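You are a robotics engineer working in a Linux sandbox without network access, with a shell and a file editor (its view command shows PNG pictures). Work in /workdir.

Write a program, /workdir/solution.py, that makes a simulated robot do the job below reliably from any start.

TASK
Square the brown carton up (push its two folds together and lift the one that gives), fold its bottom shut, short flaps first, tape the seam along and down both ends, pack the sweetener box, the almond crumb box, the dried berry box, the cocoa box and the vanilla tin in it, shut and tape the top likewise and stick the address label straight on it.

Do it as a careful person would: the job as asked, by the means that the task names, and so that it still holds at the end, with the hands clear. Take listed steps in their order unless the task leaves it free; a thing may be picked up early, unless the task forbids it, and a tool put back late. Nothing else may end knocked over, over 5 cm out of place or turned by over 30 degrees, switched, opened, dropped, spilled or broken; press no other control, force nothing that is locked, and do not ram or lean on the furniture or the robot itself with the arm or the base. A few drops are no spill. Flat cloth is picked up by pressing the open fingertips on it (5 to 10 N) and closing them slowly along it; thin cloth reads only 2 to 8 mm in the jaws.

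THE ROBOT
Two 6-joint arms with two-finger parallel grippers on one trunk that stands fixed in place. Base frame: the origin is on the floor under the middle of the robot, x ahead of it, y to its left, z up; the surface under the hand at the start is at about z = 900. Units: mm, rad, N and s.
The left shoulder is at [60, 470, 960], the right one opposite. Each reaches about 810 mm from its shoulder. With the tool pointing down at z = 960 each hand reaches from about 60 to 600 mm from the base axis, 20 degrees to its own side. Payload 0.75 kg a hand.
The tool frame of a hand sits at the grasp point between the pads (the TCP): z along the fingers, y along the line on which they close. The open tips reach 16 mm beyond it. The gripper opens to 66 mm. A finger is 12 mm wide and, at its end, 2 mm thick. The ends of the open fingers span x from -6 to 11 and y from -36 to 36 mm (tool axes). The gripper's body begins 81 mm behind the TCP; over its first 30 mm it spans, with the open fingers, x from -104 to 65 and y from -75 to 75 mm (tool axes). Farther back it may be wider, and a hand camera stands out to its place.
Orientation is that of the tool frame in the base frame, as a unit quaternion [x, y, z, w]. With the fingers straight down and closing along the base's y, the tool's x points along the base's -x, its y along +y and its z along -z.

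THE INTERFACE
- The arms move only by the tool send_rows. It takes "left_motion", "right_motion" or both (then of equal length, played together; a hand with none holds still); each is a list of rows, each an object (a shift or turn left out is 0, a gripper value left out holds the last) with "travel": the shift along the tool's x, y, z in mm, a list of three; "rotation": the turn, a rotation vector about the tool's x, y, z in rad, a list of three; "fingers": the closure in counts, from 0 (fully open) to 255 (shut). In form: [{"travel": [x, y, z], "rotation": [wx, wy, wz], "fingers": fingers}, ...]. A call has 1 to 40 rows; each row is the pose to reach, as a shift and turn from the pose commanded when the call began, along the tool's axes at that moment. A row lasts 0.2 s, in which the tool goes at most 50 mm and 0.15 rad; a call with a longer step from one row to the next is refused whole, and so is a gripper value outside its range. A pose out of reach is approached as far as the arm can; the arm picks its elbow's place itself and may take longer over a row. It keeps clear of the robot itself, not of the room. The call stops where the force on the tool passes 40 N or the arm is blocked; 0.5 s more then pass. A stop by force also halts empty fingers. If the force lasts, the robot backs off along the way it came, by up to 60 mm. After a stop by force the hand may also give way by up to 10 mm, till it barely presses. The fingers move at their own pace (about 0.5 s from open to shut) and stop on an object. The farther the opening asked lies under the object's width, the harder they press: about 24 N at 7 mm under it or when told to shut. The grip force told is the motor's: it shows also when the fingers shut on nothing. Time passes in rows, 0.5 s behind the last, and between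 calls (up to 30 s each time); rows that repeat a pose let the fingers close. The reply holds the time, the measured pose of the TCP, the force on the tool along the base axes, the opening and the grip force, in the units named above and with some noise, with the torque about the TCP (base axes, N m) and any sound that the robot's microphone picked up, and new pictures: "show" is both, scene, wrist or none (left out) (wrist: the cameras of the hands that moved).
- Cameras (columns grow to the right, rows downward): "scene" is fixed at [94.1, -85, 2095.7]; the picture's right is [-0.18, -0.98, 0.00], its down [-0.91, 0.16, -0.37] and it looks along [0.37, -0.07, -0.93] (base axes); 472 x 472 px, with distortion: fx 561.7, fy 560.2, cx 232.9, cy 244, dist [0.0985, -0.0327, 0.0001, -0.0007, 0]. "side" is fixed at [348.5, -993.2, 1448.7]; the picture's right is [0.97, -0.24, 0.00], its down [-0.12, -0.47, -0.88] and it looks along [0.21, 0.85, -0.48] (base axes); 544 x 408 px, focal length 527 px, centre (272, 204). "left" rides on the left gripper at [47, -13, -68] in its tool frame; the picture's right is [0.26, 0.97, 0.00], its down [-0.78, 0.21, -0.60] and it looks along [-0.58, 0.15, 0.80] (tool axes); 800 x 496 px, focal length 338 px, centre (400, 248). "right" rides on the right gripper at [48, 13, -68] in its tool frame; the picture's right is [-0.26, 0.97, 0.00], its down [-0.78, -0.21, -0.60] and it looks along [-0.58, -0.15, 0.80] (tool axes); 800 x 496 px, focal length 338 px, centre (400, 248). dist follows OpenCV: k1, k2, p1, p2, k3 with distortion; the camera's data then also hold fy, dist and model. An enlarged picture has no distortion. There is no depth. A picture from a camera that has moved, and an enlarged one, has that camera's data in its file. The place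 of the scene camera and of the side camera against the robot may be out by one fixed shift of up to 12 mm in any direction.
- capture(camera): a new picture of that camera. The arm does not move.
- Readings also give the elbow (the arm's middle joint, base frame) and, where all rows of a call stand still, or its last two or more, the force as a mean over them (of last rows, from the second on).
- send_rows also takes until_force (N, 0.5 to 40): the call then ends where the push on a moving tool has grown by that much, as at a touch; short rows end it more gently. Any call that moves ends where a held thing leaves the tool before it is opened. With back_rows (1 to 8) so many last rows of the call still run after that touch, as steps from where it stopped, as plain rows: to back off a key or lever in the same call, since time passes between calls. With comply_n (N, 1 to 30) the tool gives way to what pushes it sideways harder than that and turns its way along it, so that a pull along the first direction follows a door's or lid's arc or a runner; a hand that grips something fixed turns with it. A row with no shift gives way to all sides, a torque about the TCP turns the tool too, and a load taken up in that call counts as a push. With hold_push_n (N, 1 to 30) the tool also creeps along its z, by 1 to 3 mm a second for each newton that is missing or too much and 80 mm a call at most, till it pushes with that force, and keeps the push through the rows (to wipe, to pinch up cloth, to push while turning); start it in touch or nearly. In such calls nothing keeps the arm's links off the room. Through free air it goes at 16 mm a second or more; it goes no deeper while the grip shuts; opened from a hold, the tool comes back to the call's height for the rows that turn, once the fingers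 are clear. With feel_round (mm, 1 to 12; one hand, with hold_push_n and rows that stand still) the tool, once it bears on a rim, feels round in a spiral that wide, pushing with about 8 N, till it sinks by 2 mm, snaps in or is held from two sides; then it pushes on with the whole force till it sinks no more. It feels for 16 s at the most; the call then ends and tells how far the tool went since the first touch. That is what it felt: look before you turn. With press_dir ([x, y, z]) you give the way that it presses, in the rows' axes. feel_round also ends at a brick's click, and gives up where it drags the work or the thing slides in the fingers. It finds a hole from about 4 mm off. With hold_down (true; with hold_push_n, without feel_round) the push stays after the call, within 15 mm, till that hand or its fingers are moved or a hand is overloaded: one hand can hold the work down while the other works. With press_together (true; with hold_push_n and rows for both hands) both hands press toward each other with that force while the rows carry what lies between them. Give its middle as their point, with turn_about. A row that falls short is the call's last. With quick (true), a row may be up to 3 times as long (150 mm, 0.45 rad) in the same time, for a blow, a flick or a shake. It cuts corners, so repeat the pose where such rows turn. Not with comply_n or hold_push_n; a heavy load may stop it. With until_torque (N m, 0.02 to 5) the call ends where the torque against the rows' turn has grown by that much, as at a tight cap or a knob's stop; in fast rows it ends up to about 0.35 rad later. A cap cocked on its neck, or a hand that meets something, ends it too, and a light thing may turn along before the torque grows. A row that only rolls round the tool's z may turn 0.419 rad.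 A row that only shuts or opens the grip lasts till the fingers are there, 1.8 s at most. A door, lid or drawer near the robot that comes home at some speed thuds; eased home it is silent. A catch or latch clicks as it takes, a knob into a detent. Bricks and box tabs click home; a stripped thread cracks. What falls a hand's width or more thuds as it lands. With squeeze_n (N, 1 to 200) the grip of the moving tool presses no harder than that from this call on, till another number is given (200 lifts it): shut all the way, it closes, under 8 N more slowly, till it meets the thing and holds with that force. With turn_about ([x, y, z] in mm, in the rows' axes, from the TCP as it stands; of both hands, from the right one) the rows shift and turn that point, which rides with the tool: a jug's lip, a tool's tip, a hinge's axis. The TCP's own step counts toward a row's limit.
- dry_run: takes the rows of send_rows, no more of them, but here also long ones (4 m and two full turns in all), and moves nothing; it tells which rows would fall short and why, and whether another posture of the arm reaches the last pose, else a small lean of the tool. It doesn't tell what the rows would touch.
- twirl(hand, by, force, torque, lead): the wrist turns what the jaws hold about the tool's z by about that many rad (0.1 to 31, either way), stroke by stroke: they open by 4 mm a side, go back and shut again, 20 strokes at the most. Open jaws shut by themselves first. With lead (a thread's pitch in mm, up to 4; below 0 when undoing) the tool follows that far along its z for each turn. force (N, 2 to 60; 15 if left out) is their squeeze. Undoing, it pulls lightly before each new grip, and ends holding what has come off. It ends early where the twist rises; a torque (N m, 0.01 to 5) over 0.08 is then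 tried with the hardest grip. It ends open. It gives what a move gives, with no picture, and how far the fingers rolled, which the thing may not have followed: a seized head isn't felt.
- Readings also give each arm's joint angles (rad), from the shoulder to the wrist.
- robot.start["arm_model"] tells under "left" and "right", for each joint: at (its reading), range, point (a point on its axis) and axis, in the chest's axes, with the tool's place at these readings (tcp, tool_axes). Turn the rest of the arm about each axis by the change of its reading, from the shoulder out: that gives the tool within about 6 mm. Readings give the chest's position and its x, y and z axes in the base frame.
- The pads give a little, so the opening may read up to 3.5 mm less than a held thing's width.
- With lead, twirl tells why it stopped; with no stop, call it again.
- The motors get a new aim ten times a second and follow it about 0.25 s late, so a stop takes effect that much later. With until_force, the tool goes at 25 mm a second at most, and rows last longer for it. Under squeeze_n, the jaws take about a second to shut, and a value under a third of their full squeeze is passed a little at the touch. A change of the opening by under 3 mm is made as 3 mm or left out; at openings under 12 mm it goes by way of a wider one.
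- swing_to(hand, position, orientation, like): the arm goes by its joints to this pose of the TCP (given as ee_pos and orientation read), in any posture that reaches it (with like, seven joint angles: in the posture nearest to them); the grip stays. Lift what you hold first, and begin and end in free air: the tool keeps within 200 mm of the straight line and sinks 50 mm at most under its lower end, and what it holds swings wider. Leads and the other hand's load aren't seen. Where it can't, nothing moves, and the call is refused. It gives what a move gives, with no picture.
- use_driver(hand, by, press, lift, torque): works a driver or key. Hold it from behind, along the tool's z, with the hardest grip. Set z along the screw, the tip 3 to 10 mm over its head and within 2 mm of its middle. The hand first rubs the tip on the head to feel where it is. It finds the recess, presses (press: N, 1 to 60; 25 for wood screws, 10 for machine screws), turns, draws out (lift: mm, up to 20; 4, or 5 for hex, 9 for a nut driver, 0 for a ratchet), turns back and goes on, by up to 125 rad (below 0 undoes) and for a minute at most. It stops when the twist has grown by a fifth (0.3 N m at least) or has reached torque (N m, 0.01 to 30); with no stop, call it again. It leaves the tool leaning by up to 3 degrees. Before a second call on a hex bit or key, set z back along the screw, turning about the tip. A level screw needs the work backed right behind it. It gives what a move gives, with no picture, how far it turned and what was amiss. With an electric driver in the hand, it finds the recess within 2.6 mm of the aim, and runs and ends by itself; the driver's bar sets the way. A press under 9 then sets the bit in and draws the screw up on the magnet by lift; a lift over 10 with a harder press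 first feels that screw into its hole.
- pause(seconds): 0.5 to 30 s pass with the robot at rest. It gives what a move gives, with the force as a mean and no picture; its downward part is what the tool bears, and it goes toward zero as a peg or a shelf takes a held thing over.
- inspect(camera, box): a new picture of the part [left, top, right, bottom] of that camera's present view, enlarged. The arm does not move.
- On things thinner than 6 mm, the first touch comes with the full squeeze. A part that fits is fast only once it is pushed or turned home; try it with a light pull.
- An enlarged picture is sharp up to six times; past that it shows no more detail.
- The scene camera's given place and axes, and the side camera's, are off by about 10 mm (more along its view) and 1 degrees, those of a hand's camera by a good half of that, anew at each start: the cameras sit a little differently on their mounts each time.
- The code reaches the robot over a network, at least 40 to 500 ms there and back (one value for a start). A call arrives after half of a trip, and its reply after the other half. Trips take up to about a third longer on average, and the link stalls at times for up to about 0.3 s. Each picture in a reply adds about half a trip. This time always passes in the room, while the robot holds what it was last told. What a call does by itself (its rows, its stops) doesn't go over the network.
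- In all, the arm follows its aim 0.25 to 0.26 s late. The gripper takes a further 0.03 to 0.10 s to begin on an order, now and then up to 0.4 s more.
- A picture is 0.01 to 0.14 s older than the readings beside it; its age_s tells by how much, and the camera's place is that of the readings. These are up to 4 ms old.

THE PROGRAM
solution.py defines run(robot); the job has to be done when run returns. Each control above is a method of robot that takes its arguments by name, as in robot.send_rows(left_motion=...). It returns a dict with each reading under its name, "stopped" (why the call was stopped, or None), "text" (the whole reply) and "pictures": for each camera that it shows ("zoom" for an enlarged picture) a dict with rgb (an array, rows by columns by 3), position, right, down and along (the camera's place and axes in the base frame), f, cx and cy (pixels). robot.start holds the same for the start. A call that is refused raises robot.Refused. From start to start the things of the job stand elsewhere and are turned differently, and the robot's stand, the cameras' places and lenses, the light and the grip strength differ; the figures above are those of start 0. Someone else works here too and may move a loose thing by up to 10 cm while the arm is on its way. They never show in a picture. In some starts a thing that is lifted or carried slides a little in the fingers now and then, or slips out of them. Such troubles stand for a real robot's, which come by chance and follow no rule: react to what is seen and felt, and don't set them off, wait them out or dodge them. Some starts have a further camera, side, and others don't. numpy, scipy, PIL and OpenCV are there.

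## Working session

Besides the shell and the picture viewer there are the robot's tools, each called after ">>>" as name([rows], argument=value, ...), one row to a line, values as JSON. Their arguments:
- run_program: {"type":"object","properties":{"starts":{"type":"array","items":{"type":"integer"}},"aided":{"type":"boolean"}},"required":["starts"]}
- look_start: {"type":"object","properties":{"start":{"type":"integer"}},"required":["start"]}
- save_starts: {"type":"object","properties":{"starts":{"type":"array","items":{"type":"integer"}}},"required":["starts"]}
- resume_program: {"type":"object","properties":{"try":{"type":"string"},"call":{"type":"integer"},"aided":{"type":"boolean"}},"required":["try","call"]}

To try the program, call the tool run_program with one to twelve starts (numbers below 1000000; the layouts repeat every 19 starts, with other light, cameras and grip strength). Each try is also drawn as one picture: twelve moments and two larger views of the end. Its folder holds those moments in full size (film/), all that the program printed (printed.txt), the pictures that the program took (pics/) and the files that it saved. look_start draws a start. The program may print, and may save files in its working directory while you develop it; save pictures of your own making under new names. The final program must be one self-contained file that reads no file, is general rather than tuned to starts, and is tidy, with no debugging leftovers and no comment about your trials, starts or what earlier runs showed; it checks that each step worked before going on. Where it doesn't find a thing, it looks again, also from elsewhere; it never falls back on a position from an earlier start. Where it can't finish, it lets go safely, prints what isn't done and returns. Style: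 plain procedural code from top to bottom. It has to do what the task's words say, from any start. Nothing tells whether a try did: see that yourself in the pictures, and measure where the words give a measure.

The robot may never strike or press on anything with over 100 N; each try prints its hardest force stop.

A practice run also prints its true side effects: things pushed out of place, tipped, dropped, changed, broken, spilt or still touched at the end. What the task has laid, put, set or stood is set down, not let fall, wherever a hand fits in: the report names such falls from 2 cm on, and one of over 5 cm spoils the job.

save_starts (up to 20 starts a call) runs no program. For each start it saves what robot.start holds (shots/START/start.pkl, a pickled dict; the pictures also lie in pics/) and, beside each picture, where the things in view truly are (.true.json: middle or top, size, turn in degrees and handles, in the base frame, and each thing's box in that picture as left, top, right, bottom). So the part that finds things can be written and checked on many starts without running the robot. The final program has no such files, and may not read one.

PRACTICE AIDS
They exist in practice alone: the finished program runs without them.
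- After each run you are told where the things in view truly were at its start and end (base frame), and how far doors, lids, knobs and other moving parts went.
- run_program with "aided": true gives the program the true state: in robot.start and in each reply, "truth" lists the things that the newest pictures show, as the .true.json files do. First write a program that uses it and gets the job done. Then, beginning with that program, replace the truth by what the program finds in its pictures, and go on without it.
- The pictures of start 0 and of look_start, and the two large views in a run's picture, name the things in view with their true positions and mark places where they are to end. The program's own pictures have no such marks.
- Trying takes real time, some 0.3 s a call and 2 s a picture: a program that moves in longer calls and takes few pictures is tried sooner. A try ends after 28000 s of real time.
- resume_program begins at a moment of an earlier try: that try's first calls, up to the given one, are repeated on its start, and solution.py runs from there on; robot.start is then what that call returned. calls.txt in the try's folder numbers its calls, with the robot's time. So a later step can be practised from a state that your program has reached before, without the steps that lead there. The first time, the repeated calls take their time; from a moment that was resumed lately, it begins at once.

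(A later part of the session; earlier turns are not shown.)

```bash
cd /workdir && ls && wc -l src/*.py dev/*.py solution.py && python3 dev/dry.py 15 6 2>&1 | tail -30
```

```text
dev
mont.py
pics
runs
shots
show_truth.py
solution.py
src
start0
   432 src/a_base.py
    70 src/b_world.py
   504 src/d_steps.py
   254 src/e_tape.py
   204 src/f_pack.py
    58 src/g_label.py
     4 dev/c16.py
     7 dev/cams.py
    63 dev/devlib.py
    83 dev/dry.py
    13 dev/e1.py
    13 dev/e10.py
    13 dev/e11.py
    21 dev/e12.py
     7 dev/e13.py
     4 dev/e14.py
    17 dev/e15.py
     9 dev/e16.py
    13 dev/e17.py
    13 dev/e18.py
    21 dev/e19.py
    16 dev/e2.py
    13 dev/e20.py
    19 dev/e21.py
    13 dev/e22.py
    11 dev/e23.py
    18 dev/e3.py
    12 dev/e4.py
    33 dev/e5.py
    29 dev/e6.py
    20 dev/e7.py
    23 dev/e8.py
    21 dev/e9.py
    15 dev/fit_k.py
    22 dev/fit_sag.py
    31 dev/g0.py
    50 dev/g1.py
    10 dev/gunerr.py
    22 dev/h1.py
    14 dev/h2.py
     3 dev/h3.py
    15 dev/hm.py
    12 dev/k1.py
   240 dev/lib.py
   147 dev/lib0.py
    10 dev/mk.py
    32 dev/opt_pack.py
    16 dev/opt_tape.py
    17 dev/orth2.py
    16 dev/ortho.py
    18 dev/r1.py
    28 dev/sim.py
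    20 dev/tp.py
    15 dev/tp2.py
    11 dev/tp3.py
    27 dev/tp4.py
    12 dev/tp5.py
    91 dev/truth.py
     1 dev/u.py
     9 dev/vshow.py
     7 dev/x1.py
  1707 solution.py
  4669 total
15 446 calls 1247s ok crease_long_fl/llean=10 roll/Gleft40=18 roll/Gleft60=10 roll/Gleft80=12 roll/Gleft100=18 roll/Gleft120=20 roll/Gleft140=19 withdraw_gun/rlean=13 withdraw_gun/Gleft120=20 splay_long_fla/llean=15 pick/llean=8 pick/lalmon=8 relay/llean=12 pick/rlean=10 peel_label/lfeeder=7
6 464 calls 1278s ok roll/Gleft40=18 roll/Gleft60=10 roll/Gleft80=12 roll/Gleft100=19 roll/Gleft120=20 withdraw_gun/rlean=17 withdraw_gun/Gleft120=20 relay/llean=10 pick/rlean=8 peel_label/lfeeder=7
```

>>> run_program(starts=[19,25,26,27,29,33], aided=true)

```text
start 19: the program ran to its end; ended at 647 s after 309 calls; force stops 3, the hardest at 46 N; side effects: none; picture: runs/080_start19/film.png
truly, at the start (base frame, mm): brown carton middle [514.0, -238.0, 902.0], turned -83.0 degrees; sweetener box middle [610.0, 70.0, 932.0], turned -90.0 degrees; brown carton inside top [473.0, -243.0, 976.0], turned -83.0 degrees; almond crumb box middle [610.0, -10.0, 932.0], turned -90.0 degrees; dried berry box middle [435.0, 125.0, 931.0], turned -90.0 degrees; cocoa box middle [435.0, 215.0, 931.0], turned -90.0 degrees; vanilla tin middle [450.0, 30.0, 934.0], turned -90.0 degrees; address label middle [571.0, 200.0, 989.0], turned -90.0 degrees; brown carton left bottom flap middle [430.0, -216.0, 908.0], turned to 0.0 degrees (shut 90.0, open 0.0); brown carton front bottom flap middle [430.0, -248.0, 902.0], turned to 0.0 degrees (shut 90.0, open 0.0); brown carton left wall middle [511.0, -206.0, 908.0], turned to 2.0 degrees (shut 90.0, open 0.0); brown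 carton back bottom flap middle [447.0, -392.0, 911.0], turned to 0.0 degrees (shut 90.0, open 0.0); brown carton left top flap middle [591.0, -197.0, 908.0], turned to 0.0 degrees (shut 90.0, open 0.0); brown carton right bottom flap middle [455.0, -424.0, 904.0], turned to -0.0 degrees (shut 90.0, open 0.0); brown carton front top flap middle [599.0, -228.0, 902.0], turned to 0.0 degrees (shut 90.0, open 0.0); pastry board middle [520.0, 115.0, 907.0], turned -90.0 degrees
truly, at the end (base frame, mm): brown carton middle [319.0, -212.0, 1021.0], turned -50.0 degrees; sweetener box middle [611.0, 72.0, 932.0], turned -90.0 degrees; brown carton inside top [372.0, -167.0, 1070.0], turned -50.0 degrees; almond crumb box middle [612.0, -8.0, 932.0], turned -90.0 degrees; dried berry box middle [436.0, 126.0, 931.0], turned -90.0 degrees; cocoa box middle [435.0, 216.0, 931.0], turned -90.0 degrees; vanilla tin middle [451.0, 31.0, 934.0], turned -90.0 degrees; address label middle [571.0, 202.0, 989.0], turned -90.0 degrees; brown carton front bottom flap middle [343.0, -191.0, 1072.0], turned to 90.4 degrees (shut 90.0, open 0.0); brown carton right bottom flap middle [420.0, -221.0, 1070.0], turned to 93.6 degrees (shut 90.0, open 0.0); red tape gun middle [517.0, -567.0, 929.0], turned -2.0 degrees; brown carton right wall middle [446.0, -248.0, 1028.0], turned to 87.4 degrees (shut 90.0, open 0.0); brown carton front top flap middle [325.0, -206.0, 936.0], turned to 0.9 degrees (shut 90.0, open 0.0)
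truly, parts that move: brown carton left bottom flap turns from 90 (shut) to 0 (open) degrees: 0 at the start, -2.2 to 153.4 on the way, 90.7 at the end; brown carton front bottom flap turns from 90 (shut) to 0 (open) degrees: 0 at the start, -1.6 to 90.4 on the way, 90.4 at the end; brown carton left wall turns from 90 (shut) to 0 (open) degrees: 2 at the start, 2 to 135 on the way, 87.4 at the end; brown carton back bottom flap turns from 90 (shut) to 0 (open) degrees: 0 at the start, -31.7 to 90.5 on the way, 90.3 at the end; brown carton left top flap turns from 90 (shut) to 0 (open) degrees: 0 at the start, -0.2 to 0 on the way, -0.2 at the end; brown carton right bottom flap turns from 90 (shut) to 0 (open) degrees: -0 at the start, -0 to 156.8 on the way, 93.6 at the end; brown carton front top flap turns from 90 (shut) to 0 (open) degrees: 0 at the start, -0.3 to 12.4 on the way, 0.9 at the end; brown carton back wall turns from 90 (shut) to 0 (open) degrees: 178 at the start, 45 to 178 on the way, 92.6 at the end
  STOP 135 stopped in row 8 (right hand): the held thing left the tool; the commanded pose is now the measured one
  STOP 263 stopped in row 2 (left hand): the force on the tool passed its limit at 46 N (the readings are from after the stop); the commanded pose is now the measured one
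  STOP 264 stopped in row 17 (left hand): the force on the tool passed its limit at 40 N (the readings are from after the stop); the commanded pose is now the measured one
  STOP 265 stopped in row 8 (left hand): the force on the tool passed its limit at 40 N (the readings are from after the stop); the commanded pose is now the measured one
FAILED splayed the carton could not be brought to its place

start 25: the program ran to its end; ended at 789 s after 359 calls; force stops 1, the hardest at 40 N; side effects: none; picture: runs/080_start25/film.png
truly, at the start (base frame, mm): brown carton middle [412.0, -75.0, 902.0], turned -95.0 degrees; sweetener box middle [560.0, 220.0, 932.0], turned -90.0 degrees; brown carton inside top [370.0, -71.0, 976.0], turned -95.0 degrees; almond crumb box middle [560.0, 140.0, 932.0], turned -90.0 degrees; dried berry box middle [385.0, 275.0, 931.0], turned -90.0 degrees; cocoa box middle [385.0, 365.0, 931.0], turned -90.0 degrees; vanilla tin middle [400.0, 180.0, 934.0], turned -90.0 degrees; address label middle [521.0, 350.0, 989.0], turned -90.0 degrees; brown carton left bottom flap middle [334.0, -35.0, 908.0], turned to 0.0 degrees (shut 90.0, open 0.0); brown carton front bottom flap middle [328.0, -68.0, 902.0], turned to 0.0 degrees (shut 90.0, open 0.0); brown carton left wall middle [415.0, -43.0, 908.0], turned to 2.0 degrees (shut 90.0, open 0.0); brown carton back bottom flap middle [315.0, -212.0, 911.0], turned to 0.0 degrees (shut 90.0, open 0.0); brown carton right bottom flap middle [316.0, -245.0, 904.0], turned to -0.0 degrees (shut 90.0, open 0.0); brown carton back wall middle [400.0, -219.0, 911.0], turned to 178.0 degrees (shut 90.0, open 0.0); brown carton left top flap middle [496.0, -50.0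, 908.0], turned to 0.0 degrees (shut 90.0, open 0.0); brown carton right wall middle [397.0, -252.0, 904.0], turned to 2.0 degrees (shut 90.0, open 0.0)
truly, at the end (base frame, mm): brown carton middle [360.0, -200.0, 1021.0], turned -25.0 degrees; sweetener box middle [560.0, 220.0, 932.0], turned -90.0 degrees; brown carton inside top [392.0, -133.0, 1064.0], turned -25.0 degrees; almond crumb box middle [560.0, 140.0, 932.0], turned -90.0 degrees; dried berry box middle [385.0, 275.0, 931.0], turned -90.0 degrees; cocoa box middle [385.0, 365.0, 931.0], turned -90.0 degrees; vanilla tin middle [400.0, 180.0, 934.0], turned -90.0 degrees; address label middle [521.0, 350.0, 989.0], turned -90.0 degrees; red tape gun middle [486.0, -444.0, 929.0], turned -15.0 degrees
truly, parts that move: brown carton left bottom flap turns from 90 (shut) to 0 (open) degrees: 0 at the start, -3.4 to 149.9 on the way, 90.3 at the end; brown carton front bottom flap turns from 90 (shut) to 0 (open) degrees: 0 at the start, -2 to 90.4 on the way, 90.3 at the end; brown carton left wall turns from 90 (shut) to 0 (open) degrees: 2 at the start, 2 to 135 on the way, 87.7 at the end; brown carton back bottom flap turns from 90 (shut) to 0 (open) degrees: 0 at the start, -30.1 to 90.4 on the way, 90.4 at the end; brown carton right bottom flap turns from 90 (shut) to 0 (open) degrees: -0 at the start, -0 to 153.7 on the way, 90.1 at the end; brown carton back wall turns from 90 (shut) to 0 (open) degrees: 178 at the start, 45 to 178 on the way, 92.3 at the end; brown carton left top flap turns from 90 (shut) to 0 (open) degrees: 0 at the start, -0.4 to 0.9 on the way, 0.7 at the end; brown carton right wall turns from 90 (shut) to 0 (open) degrees: 2 at the start, 2 to 89.6 on the way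, 87.7 at the end
  STOP 121 stopped in row 8 (right hand): the held thing left the tool; the commanded pose is now the measured one
  STOP 137 stopped in row 8 (right hand): the held thing left the tool; the commanded pose is now the measured one
  STOP 314 stopped in row 4 (left hand): the force on the tool passed its limit at 40 N (the readings are from after the stop); the commanded pose is now the measured one
FAILED splayed the carton could not be brought to its place

start 26: the program ran to its end; ended at 416 s after 184 calls; force stops 0; side effects: none; picture: runs/080_start26/film.png
truly, at the start (base frame, mm): brown carton middle [412.0, -304.0, 902.0], turned -60.0 degrees; sweetener box middle [560.0, 20.0, 932.0], turned -90.0 degrees; brown carton inside top [375.0, -325.0, 976.0], turned -60.0 degrees; almond crumb box middle [560.0, -60.0, 932.0], turned -90.0 degrees; dried berry box middle [385.0, 75.0, 931.0], turned -90.0 degrees; cocoa box middle [385.0, 165.0, 931.0], turned -90.0 degrees; vanilla tin middle [400.0, -20.0, 934.0], turned -90.0 degrees; address label middle [521.0, 150.0, 989.0], turned -90.0 degrees; brown carton left bottom flap middle [325.0, -316.0, 908.0], turned to 0.0 degrees (shut 90.0, open 0.0); brown carton left wall middle [395.0, -276.0, 908.0], turned to 2.0 degrees (shut 90.0, open 0.0); brown carton front bottom flap middle [338.0, -346.0, 902.0], turned to 0.0 degrees (shut 90.0, open 0.0); brown carton left top flap middle [466.0, -235.0, 908.0], turned to 0.0 degrees (shut 90.0, open 0.0); beater middle [656.0, 659.0, 1045.0], turned 1.0 degrees; brown carton front top flap middle [486.0, -262.0, 902.0], turned to 0.0 degrees (shut 90.0, open 0.0); brown carton back bottom flap middle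 [409.0, -472.0, 911.0], turned to 0.0 degrees (shut 90.0, open 0.0); brown carton back wall middle [483.0, -430.0, 911.0], turned to 178.0 degrees (shut 90.0, open 0.0)
truly, at the end (base frame, mm): brown carton middle [357.0, -293.0, 1021.0], turned -29.0 degrees; sweetener box middle [560.0, 20.0, 932.0], turned -90.0 degrees; brown carton inside top [393.0, -228.0, 1064.0], turned -29.0 degrees; almond crumb box middle [560.0, -60.0, 932.0], turned -90.0 degrees; dried berry box middle [385.0, 75.0, 931.0], turned -90.0 degrees; cocoa box middle [385.0, 165.0, 931.0], turned -90.0 degrees; vanilla tin middle [400.0, -20.0, 934.0], turned -90.0 degrees; address label middle [521.0, 150.0, 989.0], turned -90.0 degrees; brown carton right bottom flap middle [457.0, -262.0, 1066.0], turned to 89.7 degrees (shut 90.0, open 0.0); brown carton right wall middle [489.0, -281.0, 1021.0], turned to 87.8 degrees (shut 90.0, open 0.0); brown carton left bottom flap middle [334.0, -197.0, 1065.0], turned to 91.0 degrees (shut 90.0, open 0.0); brown carton left wall middle [302.0, -178.0, 1021.0], turned to 87.8 degrees (shut 90.0, open 0.0); brown carton front bottom flap middle [371.0, -268.0, 1093.0], turned to 51.5 degrees (shut 90.0, open 0.0); brown carton back bottom flap middle [420.0, -191.0, 1092.0], turned to 52.1 degrees (shut 90.0, open 0.0); brown carton right top flap middle [489.0, -281.0, 940.0], turned to 0.9 degrees (shut 90.0, open 0.0); brown carton left top flap middle [302.0, -177.0, 940.0], turned to -0.8 degrees (shut 90.0, open 0.0)
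truly, parts that move: brown carton left bottom flap turns from 90 (shut) to 0 (open) degrees: 0 at the start, -2.1 to 150.9 on the way, 91 at the end; brown carton left wall turns from 90 (shut) to 0 (open) degrees: 2 at the start, 2 to 135 on the way, 87.8 at the end; brown carton front bottom flap turns from 90 (shut) to 0 (open) degrees: 0 at the start, -3.4 to 90.3 on the way, 51.5 at the end; brown carton left top flap turns from 90 (shut) to 0 (open) degrees: 0 at the start, -0.9 to 0 on the way, -0.8 at the end; brown carton front top flap turns from 90 (shut) to 0 (open) degrees: 0 at the start, -0.1 to 3.7 on the way, 2 at the end; brown carton back bottom flap turns from 90 (shut) to 0 (open) degrees: 0 at the start, -26.3 to 90.3 on the way, 52.1 at the end; brown carton back wall turns from 90 (shut) to 0 (open) degrees: 178 at the start, 45 to 178 on the way, 92.2 at the end; brown carton right bottom flap turns from 90 (shut) to 0 (open) degrees: -0 at the start, -0 to 150.1 on the way, 89.7 at the end
  STOP 140 stopped in row 8 (right hand): the held thing left the tool; the commanded pose is now the measured one
  STOP 155 stopped in row 8 (right hand): the held thing left the tool; the commanded pose is now the measured one
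FAILED taped the right hand cannot reach [ 505. -297. 1023.]

start 27: the program ran to its end; ended at 687 s after 316 calls; force stops 0; side effects: none; picture: runs/080_start27/film.png
truly, at the start (base frame, mm): brown carton middle [494.0, -268.0, 902.0], turned -84.0 degrees; sweetener box middle [530.0, 5.0, 932.0], turned -91.0 degrees; brown carton inside top [452.0, -273.0, 976.0], turned -84.0 degrees; almond crumb box middle [529.0, -75.0, 932.0], turned -91.0 degrees; dried berry box middle [356.0, 62.0, 931.0], turned -91.0 degrees; cocoa box middle [357.0, 152.0, 931.0], turned -91.0 degrees; vanilla tin middle [370.0, -33.0, 934.0], turned -91.0 degrees; address label middle [493.0, 135.0, 989.0], turned -91.0 degrees; brown carton left bottom flap middle [410.0, -244.0, 908.0], turned to 0.0 degrees (shut 90.0, open 0.0); brown carton front bottom flap middle [409.0, -277.0, 902.0], turned to 0.0 degrees (shut 90.0, open 0.0); pastry board middle [441.0, 51.0, 907.0], turned -91.0 degrees; brown carton left wall middle [491.0, -236.0, 908.0], turned to 2.0 degrees (shut 90.0, open 0.0); label feeder middle [519.0, 135.0, 951.0], turned -91.0 degrees; brown carton back bottom flap middle [424.0, -421.0, 911.0], turned to 0.0 degrees (shut 90.0, open 0.0); brown carton left top flap middle [572.0, -227.0, 908.0], turned to 0.0 degrees (shut 90.0, open 0.0); brown carton front top flap middle [579.0, -259.0, 902.0], turned to 0.0 degrees (shut 90.0, open 0.0)
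truly, at the end (base frame, mm): brown carton middle [347.0, -284.0, 1021.0], turned -64.0 degrees; sweetener box middle [531.0, 7.0, 932.0], turned -90.0 degrees; brown carton inside top [414.0, -251.0, 1064.0], turned -64.0 degrees; almond crumb box middle [531.0, -73.0, 932.0], turned -90.0 degrees; dried berry box middle [357.0, 63.0, 931.0], turned -90.0 degrees; cocoa box middle [357.0, 153.0, 931.0], turned -90.0 degrees; vanilla tin middle [371.0, -32.0, 934.0], turned -90.0 degrees; address label middle [493.0, 137.0, 989.0], turned -90.0 degrees; brown carton front bottom flap middle [374.0, -271.0, 1092.0], turned to 53.4 degrees (shut 90.0, open 0.0); brown carton right bottom flap middle [447.0, -316.0, 1068.0], turned to 87.0 degrees (shut 90.0, open 0.0); brown carton right wall middle [463.0, -350.0, 1021.0], turned to 87.8 degrees (shut 90.0, open 0.0); brown carton front top flap middle [347.0, -285.0, 936.0], turned to -1.4 degrees (shut 90.0, open 0.0); red tape gun middle [470.0, -649.0, 929.0], turned -5.0 degrees; brown carton right top flap middle [462.0, -349.0, 940.0], turned to 0.4 degrees (shut 90.0, open 0.0); brown carton left bottom flap middle [383.0, -192.0, 1067.0], turned to 88.6 degrees (shut 90.0, open 0.0); brown carton back bottom flap middle [472.0, -228.0, 1105.0], turned to 18.5 degrees (shut 90.0, open 0.0)
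truly, parts that move: brown carton left bottom flap turns from 90 (shut) to 0 (open) degrees: 0 at the start, 0 to 151.2 on the way, 88.6 at the end; brown carton front bottom flap turns from 90 (shut) to 0 (open) degrees: 0 at the start, -0.1 to 90.7 on the way, 53.4 at the end; brown carton left wall turns from 90 (shut) to 0 (open) degrees: 2 at the start, 2 to 135 on the way, 87.8 at the end; brown carton back bottom flap turns from 90 (shut) to 0 (open) degrees: 0 at the start, -30.6 to 46.3 on the way, 18.5 at the end; brown carton left top flap turns from 90 (shut) to 0 (open) degrees: 0 at the start, -0.7 to 2.6 on the way, 1.1 at the end; brown carton front top flap turns from 90 (shut) to 0 (open) degrees: 0 at the start, -1.4 to 4 on the way, -1.4 at the end; brown carton right bottom flap turns from 90 (shut) to 0 (open) degrees: -0 at the start, -1.6 to 151.4 on the way, 87 at the end; brown carton right wall turns from 90 (shut) to 0 (open) degrees: 2 at the start, 2 to 91.1 on the way, 87.8 at the end
  STOP 109 stopped in row 8 (right hand): the held thing left the tool; the commanded pose is now the measured one
  STOP 125 stopped in row 8 (right hand): the held thing left the tool; the commanded pose is now the measured one
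FAILED taped not taped

start 29: the program ran to its end; ended at 622 s after 294 calls; force stops 0; side effects: none; picture: runs/080_start29/film.png
truly, at the start (base frame, mm): brown carton middle [417.0, -149.0, 902.0], turned -79.0 degrees; sweetener box middle [560.0, 120.0, 932.0], turned -90.0 degrees; brown carton inside top [376.0, -157.0, 976.0], turned -79.0 degrees; almond crumb box middle [560.0, 40.0, 932.0], turned -90.0 degrees; dried berry box middle [385.0, 175.0, 931.0], turned -90.0 degrees; cocoa box middle [385.0, 265.0, 931.0], turned -90.0 degrees; vanilla tin middle [400.0, 80.0, 934.0], turned -90.0 degrees; address label middle [521.0, 250.0, 989.0], turned -90.0 degrees; brown carton left bottom flap middle [331.0, -132.0, 908.0], turned to 0.0 degrees (shut 90.0, open 0.0); brown carton front bottom flap middle [334.0, -165.0, 902.0], turned to 0.0 degrees (shut 90.0, open 0.0); brown carton left wall middle [411.0, -117.0, 908.0], turned to 2.0 degrees (shut 90.0, open 0.0); pastry board middle [470.0, 165.0, 907.0], turned -90.0 degrees; brown carton left top flap middle [491.0, -101.0, 908.0], turned to 0.0 degrees (shut 90.0, open 0.0); label feeder middle [547.0, 250.0, 951.0], turned -90.0 degrees; brown carton front top flap middle [501.0, -132.0, 902.0], turned to 0.0 degrees (shut 90.0, open 0.0); brown carton back bottom flap middle [362.0, -307.0, 911.0], turned to 0.0 degrees (shut 90.0, open 0.0)
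truly, at the end (base frame, mm): brown carton middle [351.0, -135.0, 1021.0], turned -89.0 degrees; sweetener box middle [560.0, 120.0, 932.0], turned -90.0 degrees; brown carton inside top [425.0, -134.0, 1063.0], turned -89.0 degrees; almond crumb box middle [560.0, 40.0, 932.0], turned -90.0 degrees; dried berry box middle [385.0, 175.0, 931.0], turned -90.0 degrees; cocoa box middle [385.0, 265.0, 931.0], turned -90.0 degrees; vanilla tin middle [400.0, 80.0, 934.0], turned -90.0 degrees; address label middle [521.0, 250.0, 989.0], turned -90.0 degrees; red tape gun middle [464.0, -522.0, 929.0], turned -3.0 degrees; brown carton right wall middle [427.0, -240.0, 1021.0], turned to 90.6 degrees (shut 90.0, open 0.0); brown carton right bottom flap middle [426.0, -203.0, 1064.0], turned to 92.1 degrees (shut 90.0, open 0.0)
truly, parts that move: brown carton left bottom flap turns from 90 (shut) to 0 (open) degrees: 0 at the start, 0 to 160.9 on the way, 86.6 at the end; brown carton front bottom flap turns from 90 (shut) to 0 (open) degrees: 0 at the start, -2.1 to 90.4 on the way, 53.1 at the end; brown carton left wall turns from 90 (shut) to 0 (open) degrees: 2 at the start, 2 to 135 on the way, 90.6 at the end; brown carton left top flap turns from 90 (shut) to 0 (open) degrees: 0 at the start, -1.4 to 0 on the way, -0 at the end; brown carton front top flap turns from 90 (shut) to 0 (open) degrees: 0 at the start, -10 to 1.8 on the way, -10 at the end; brown carton back bottom flap turns from 90 (shut) to 0 (open) degrees: 0 at the start, -32.3 to 51.3 on the way, 36 at the end; brown carton right bottom flap turns from 90 (shut) to 0 (open) degrees: -0 at the start, -1.9 to 152.4 on the way, 92.1 at the end; brown carton right wall turns from 90 (shut) to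 0 (open) degrees: 2 at the start, 2 to 90.6 on the way, 90.6 at the end
  STOP 111 stopped in row 8 (right hand): the held thing left the tool; the commanded pose is now the measured one
  STOP 127 stopped in row 8 (right hand): the held thing left the tool; the commanded pose is now the measured one
  STOP 236 stopped in row 17 (left hand): the held thing left the tool; the commanded pose is now the measured one
FAILED taped not taped

start 33: the program ran to its end; ended at 415 s after 178 calls; force stops 0; side effects: none; picture: runs/080_start33/film.png
truly, at the start (base frame, mm): brown carton middle [474.0, -195.0, 902.0], turned -90.0 degrees; sweetener box middle [560.0, 120.0, 932.0], turned -90.0 degrees; brown carton inside top [432.0, -195.0, 976.0], turned -90.0 degrees; almond crumb box middle [560.0, 40.0, 932.0], turned -90.0 degrees; dried berry box middle [385.0, 175.0, 931.0], turned -90.0 degrees; cocoa box middle [385.0, 265.0, 931.0], turned -90.0 degrees; vanilla tin middle [400.0, 80.0, 934.0], turned -90.0 degrees; address label middle [521.0, 250.0, 989.0], turned -90.0 degrees; brown carton left bottom flap middle [393.0, -162.0, 908.0], turned to 0.0 degrees (shut 90.0, open 0.0); brown carton front bottom flap middle [389.0, -195.0, 902.0], turned to 0.0 degrees (shut 90.0, open 0.0); brown carton left wall middle [474.0, -162.0, 908.0], turned to 2.0 degrees (shut 90.0, open 0.0); brown carton back bottom flap middle [389.0, -340.0, 911.0], turned to 0.0 degrees (shut 90.0, open 0.0); brown carton right bottom flap middle [393.0, -373.0, 904.0], turned to -0.0 degrees (shut 90.0, open 0.0); brown carton back wall middle [474.0, -340.0, 911.0], turned to 178.0 degrees (shut 90.0, open 0.0); brown carton left top flap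 middle [556.0, -162.0, 908.0], turned to 0.0 degrees (shut 90.0, open 0.0); brown carton front top flap middle [560.0, -195.0, 902.0], turned to 0.0 degrees (shut 90.0, open 0.0)
truly, at the end (base frame, mm): brown carton middle [310.0, -226.0, 1021.0], turned -49.0 degrees; sweetener box middle [560.0, 120.0, 932.0], turned -90.0 degrees; brown carton inside top [366.0, -178.0, 1064.0], turned -49.0 degrees; almond crumb box middle [560.0, 40.0, 932.0], turned -90.0 degrees; dried berry box middle [385.0, 175.0, 931.0], turned -90.0 degrees; cocoa box middle [385.0, 265.0, 931.0], turned -90.0 degrees; vanilla tin middle [400.0, 80.0, 934.0], turned -90.0 degrees; address label middle [521.0, 250.0, 989.0], turned -90.0 degrees; red tape gun middle [469.0, -550.0, 929.0], turned 0.0 degrees; brown carton front bottom flap middle [332.0, -208.0, 1093.0], turned to 51.2 degrees (shut 90.0, open 0.0); brown carton right bottom flap middle [415.0, -233.0, 1063.0], turned to 93.5 degrees (shut 90.0, open 0.0); brown carton right wall middle [438.0, -262.0, 1021.0], turned to 87.3 degrees (shut 90.0, open 0.0); brown carton front top flap middle [311.0, -226.0, 936.0], turned to 1.2 degrees (shut 90.0, open 0.0); brown carton right top flap middle [438.0, -261.0, 940.0], turned to 0.9 degrees (shut 90.0, open 0.0)
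truly, parts that move: brown carton left bottom flap turns from 90 (shut) to 0 (open) degrees: 0 at the start, -1.1 to 151.9 on the way, 91.7 at the end; brown carton front bottom flap turns from 90 (shut) to 0 (open) degrees: 0 at the start, -1.9 to 90.4 on the way, 51.2 at the end; brown carton left wall turns from 90 (shut) to 0 (open) degrees: 2 at the start, 2 to 135 on the way, 87.3 at the end; brown carton back bottom flap turns from 90 (shut) to 0 (open) degrees: 0 at the start, -29.4 to 90.4 on the way, 51.7 at the end; brown carton right bottom flap turns from 90 (shut) to 0 (open) degrees: -0 at the start, -0 to 155.2 on the way, 93.5 at the end; brown carton back wall turns from 90 (shut) to 0 (open) degrees: 178 at the start, 45 to 178 on the way, 92.7 at the end; brown carton left top flap turns from 90 (shut) to 0 (open) degrees: 0 at the start, -1 to 0 on the way, -0.8 at the end; brown carton front top flap turns from 90 (shut) to 0 (open) degrees: 0 at the start, -0.9 to 3.1 on the way, 1.2 at the end
  STOP 116 stopped in row 8 (right hand): the held thing left the tool; the commanded pose is now the measured one
FAILED taped the carton could not be brought to its place
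```

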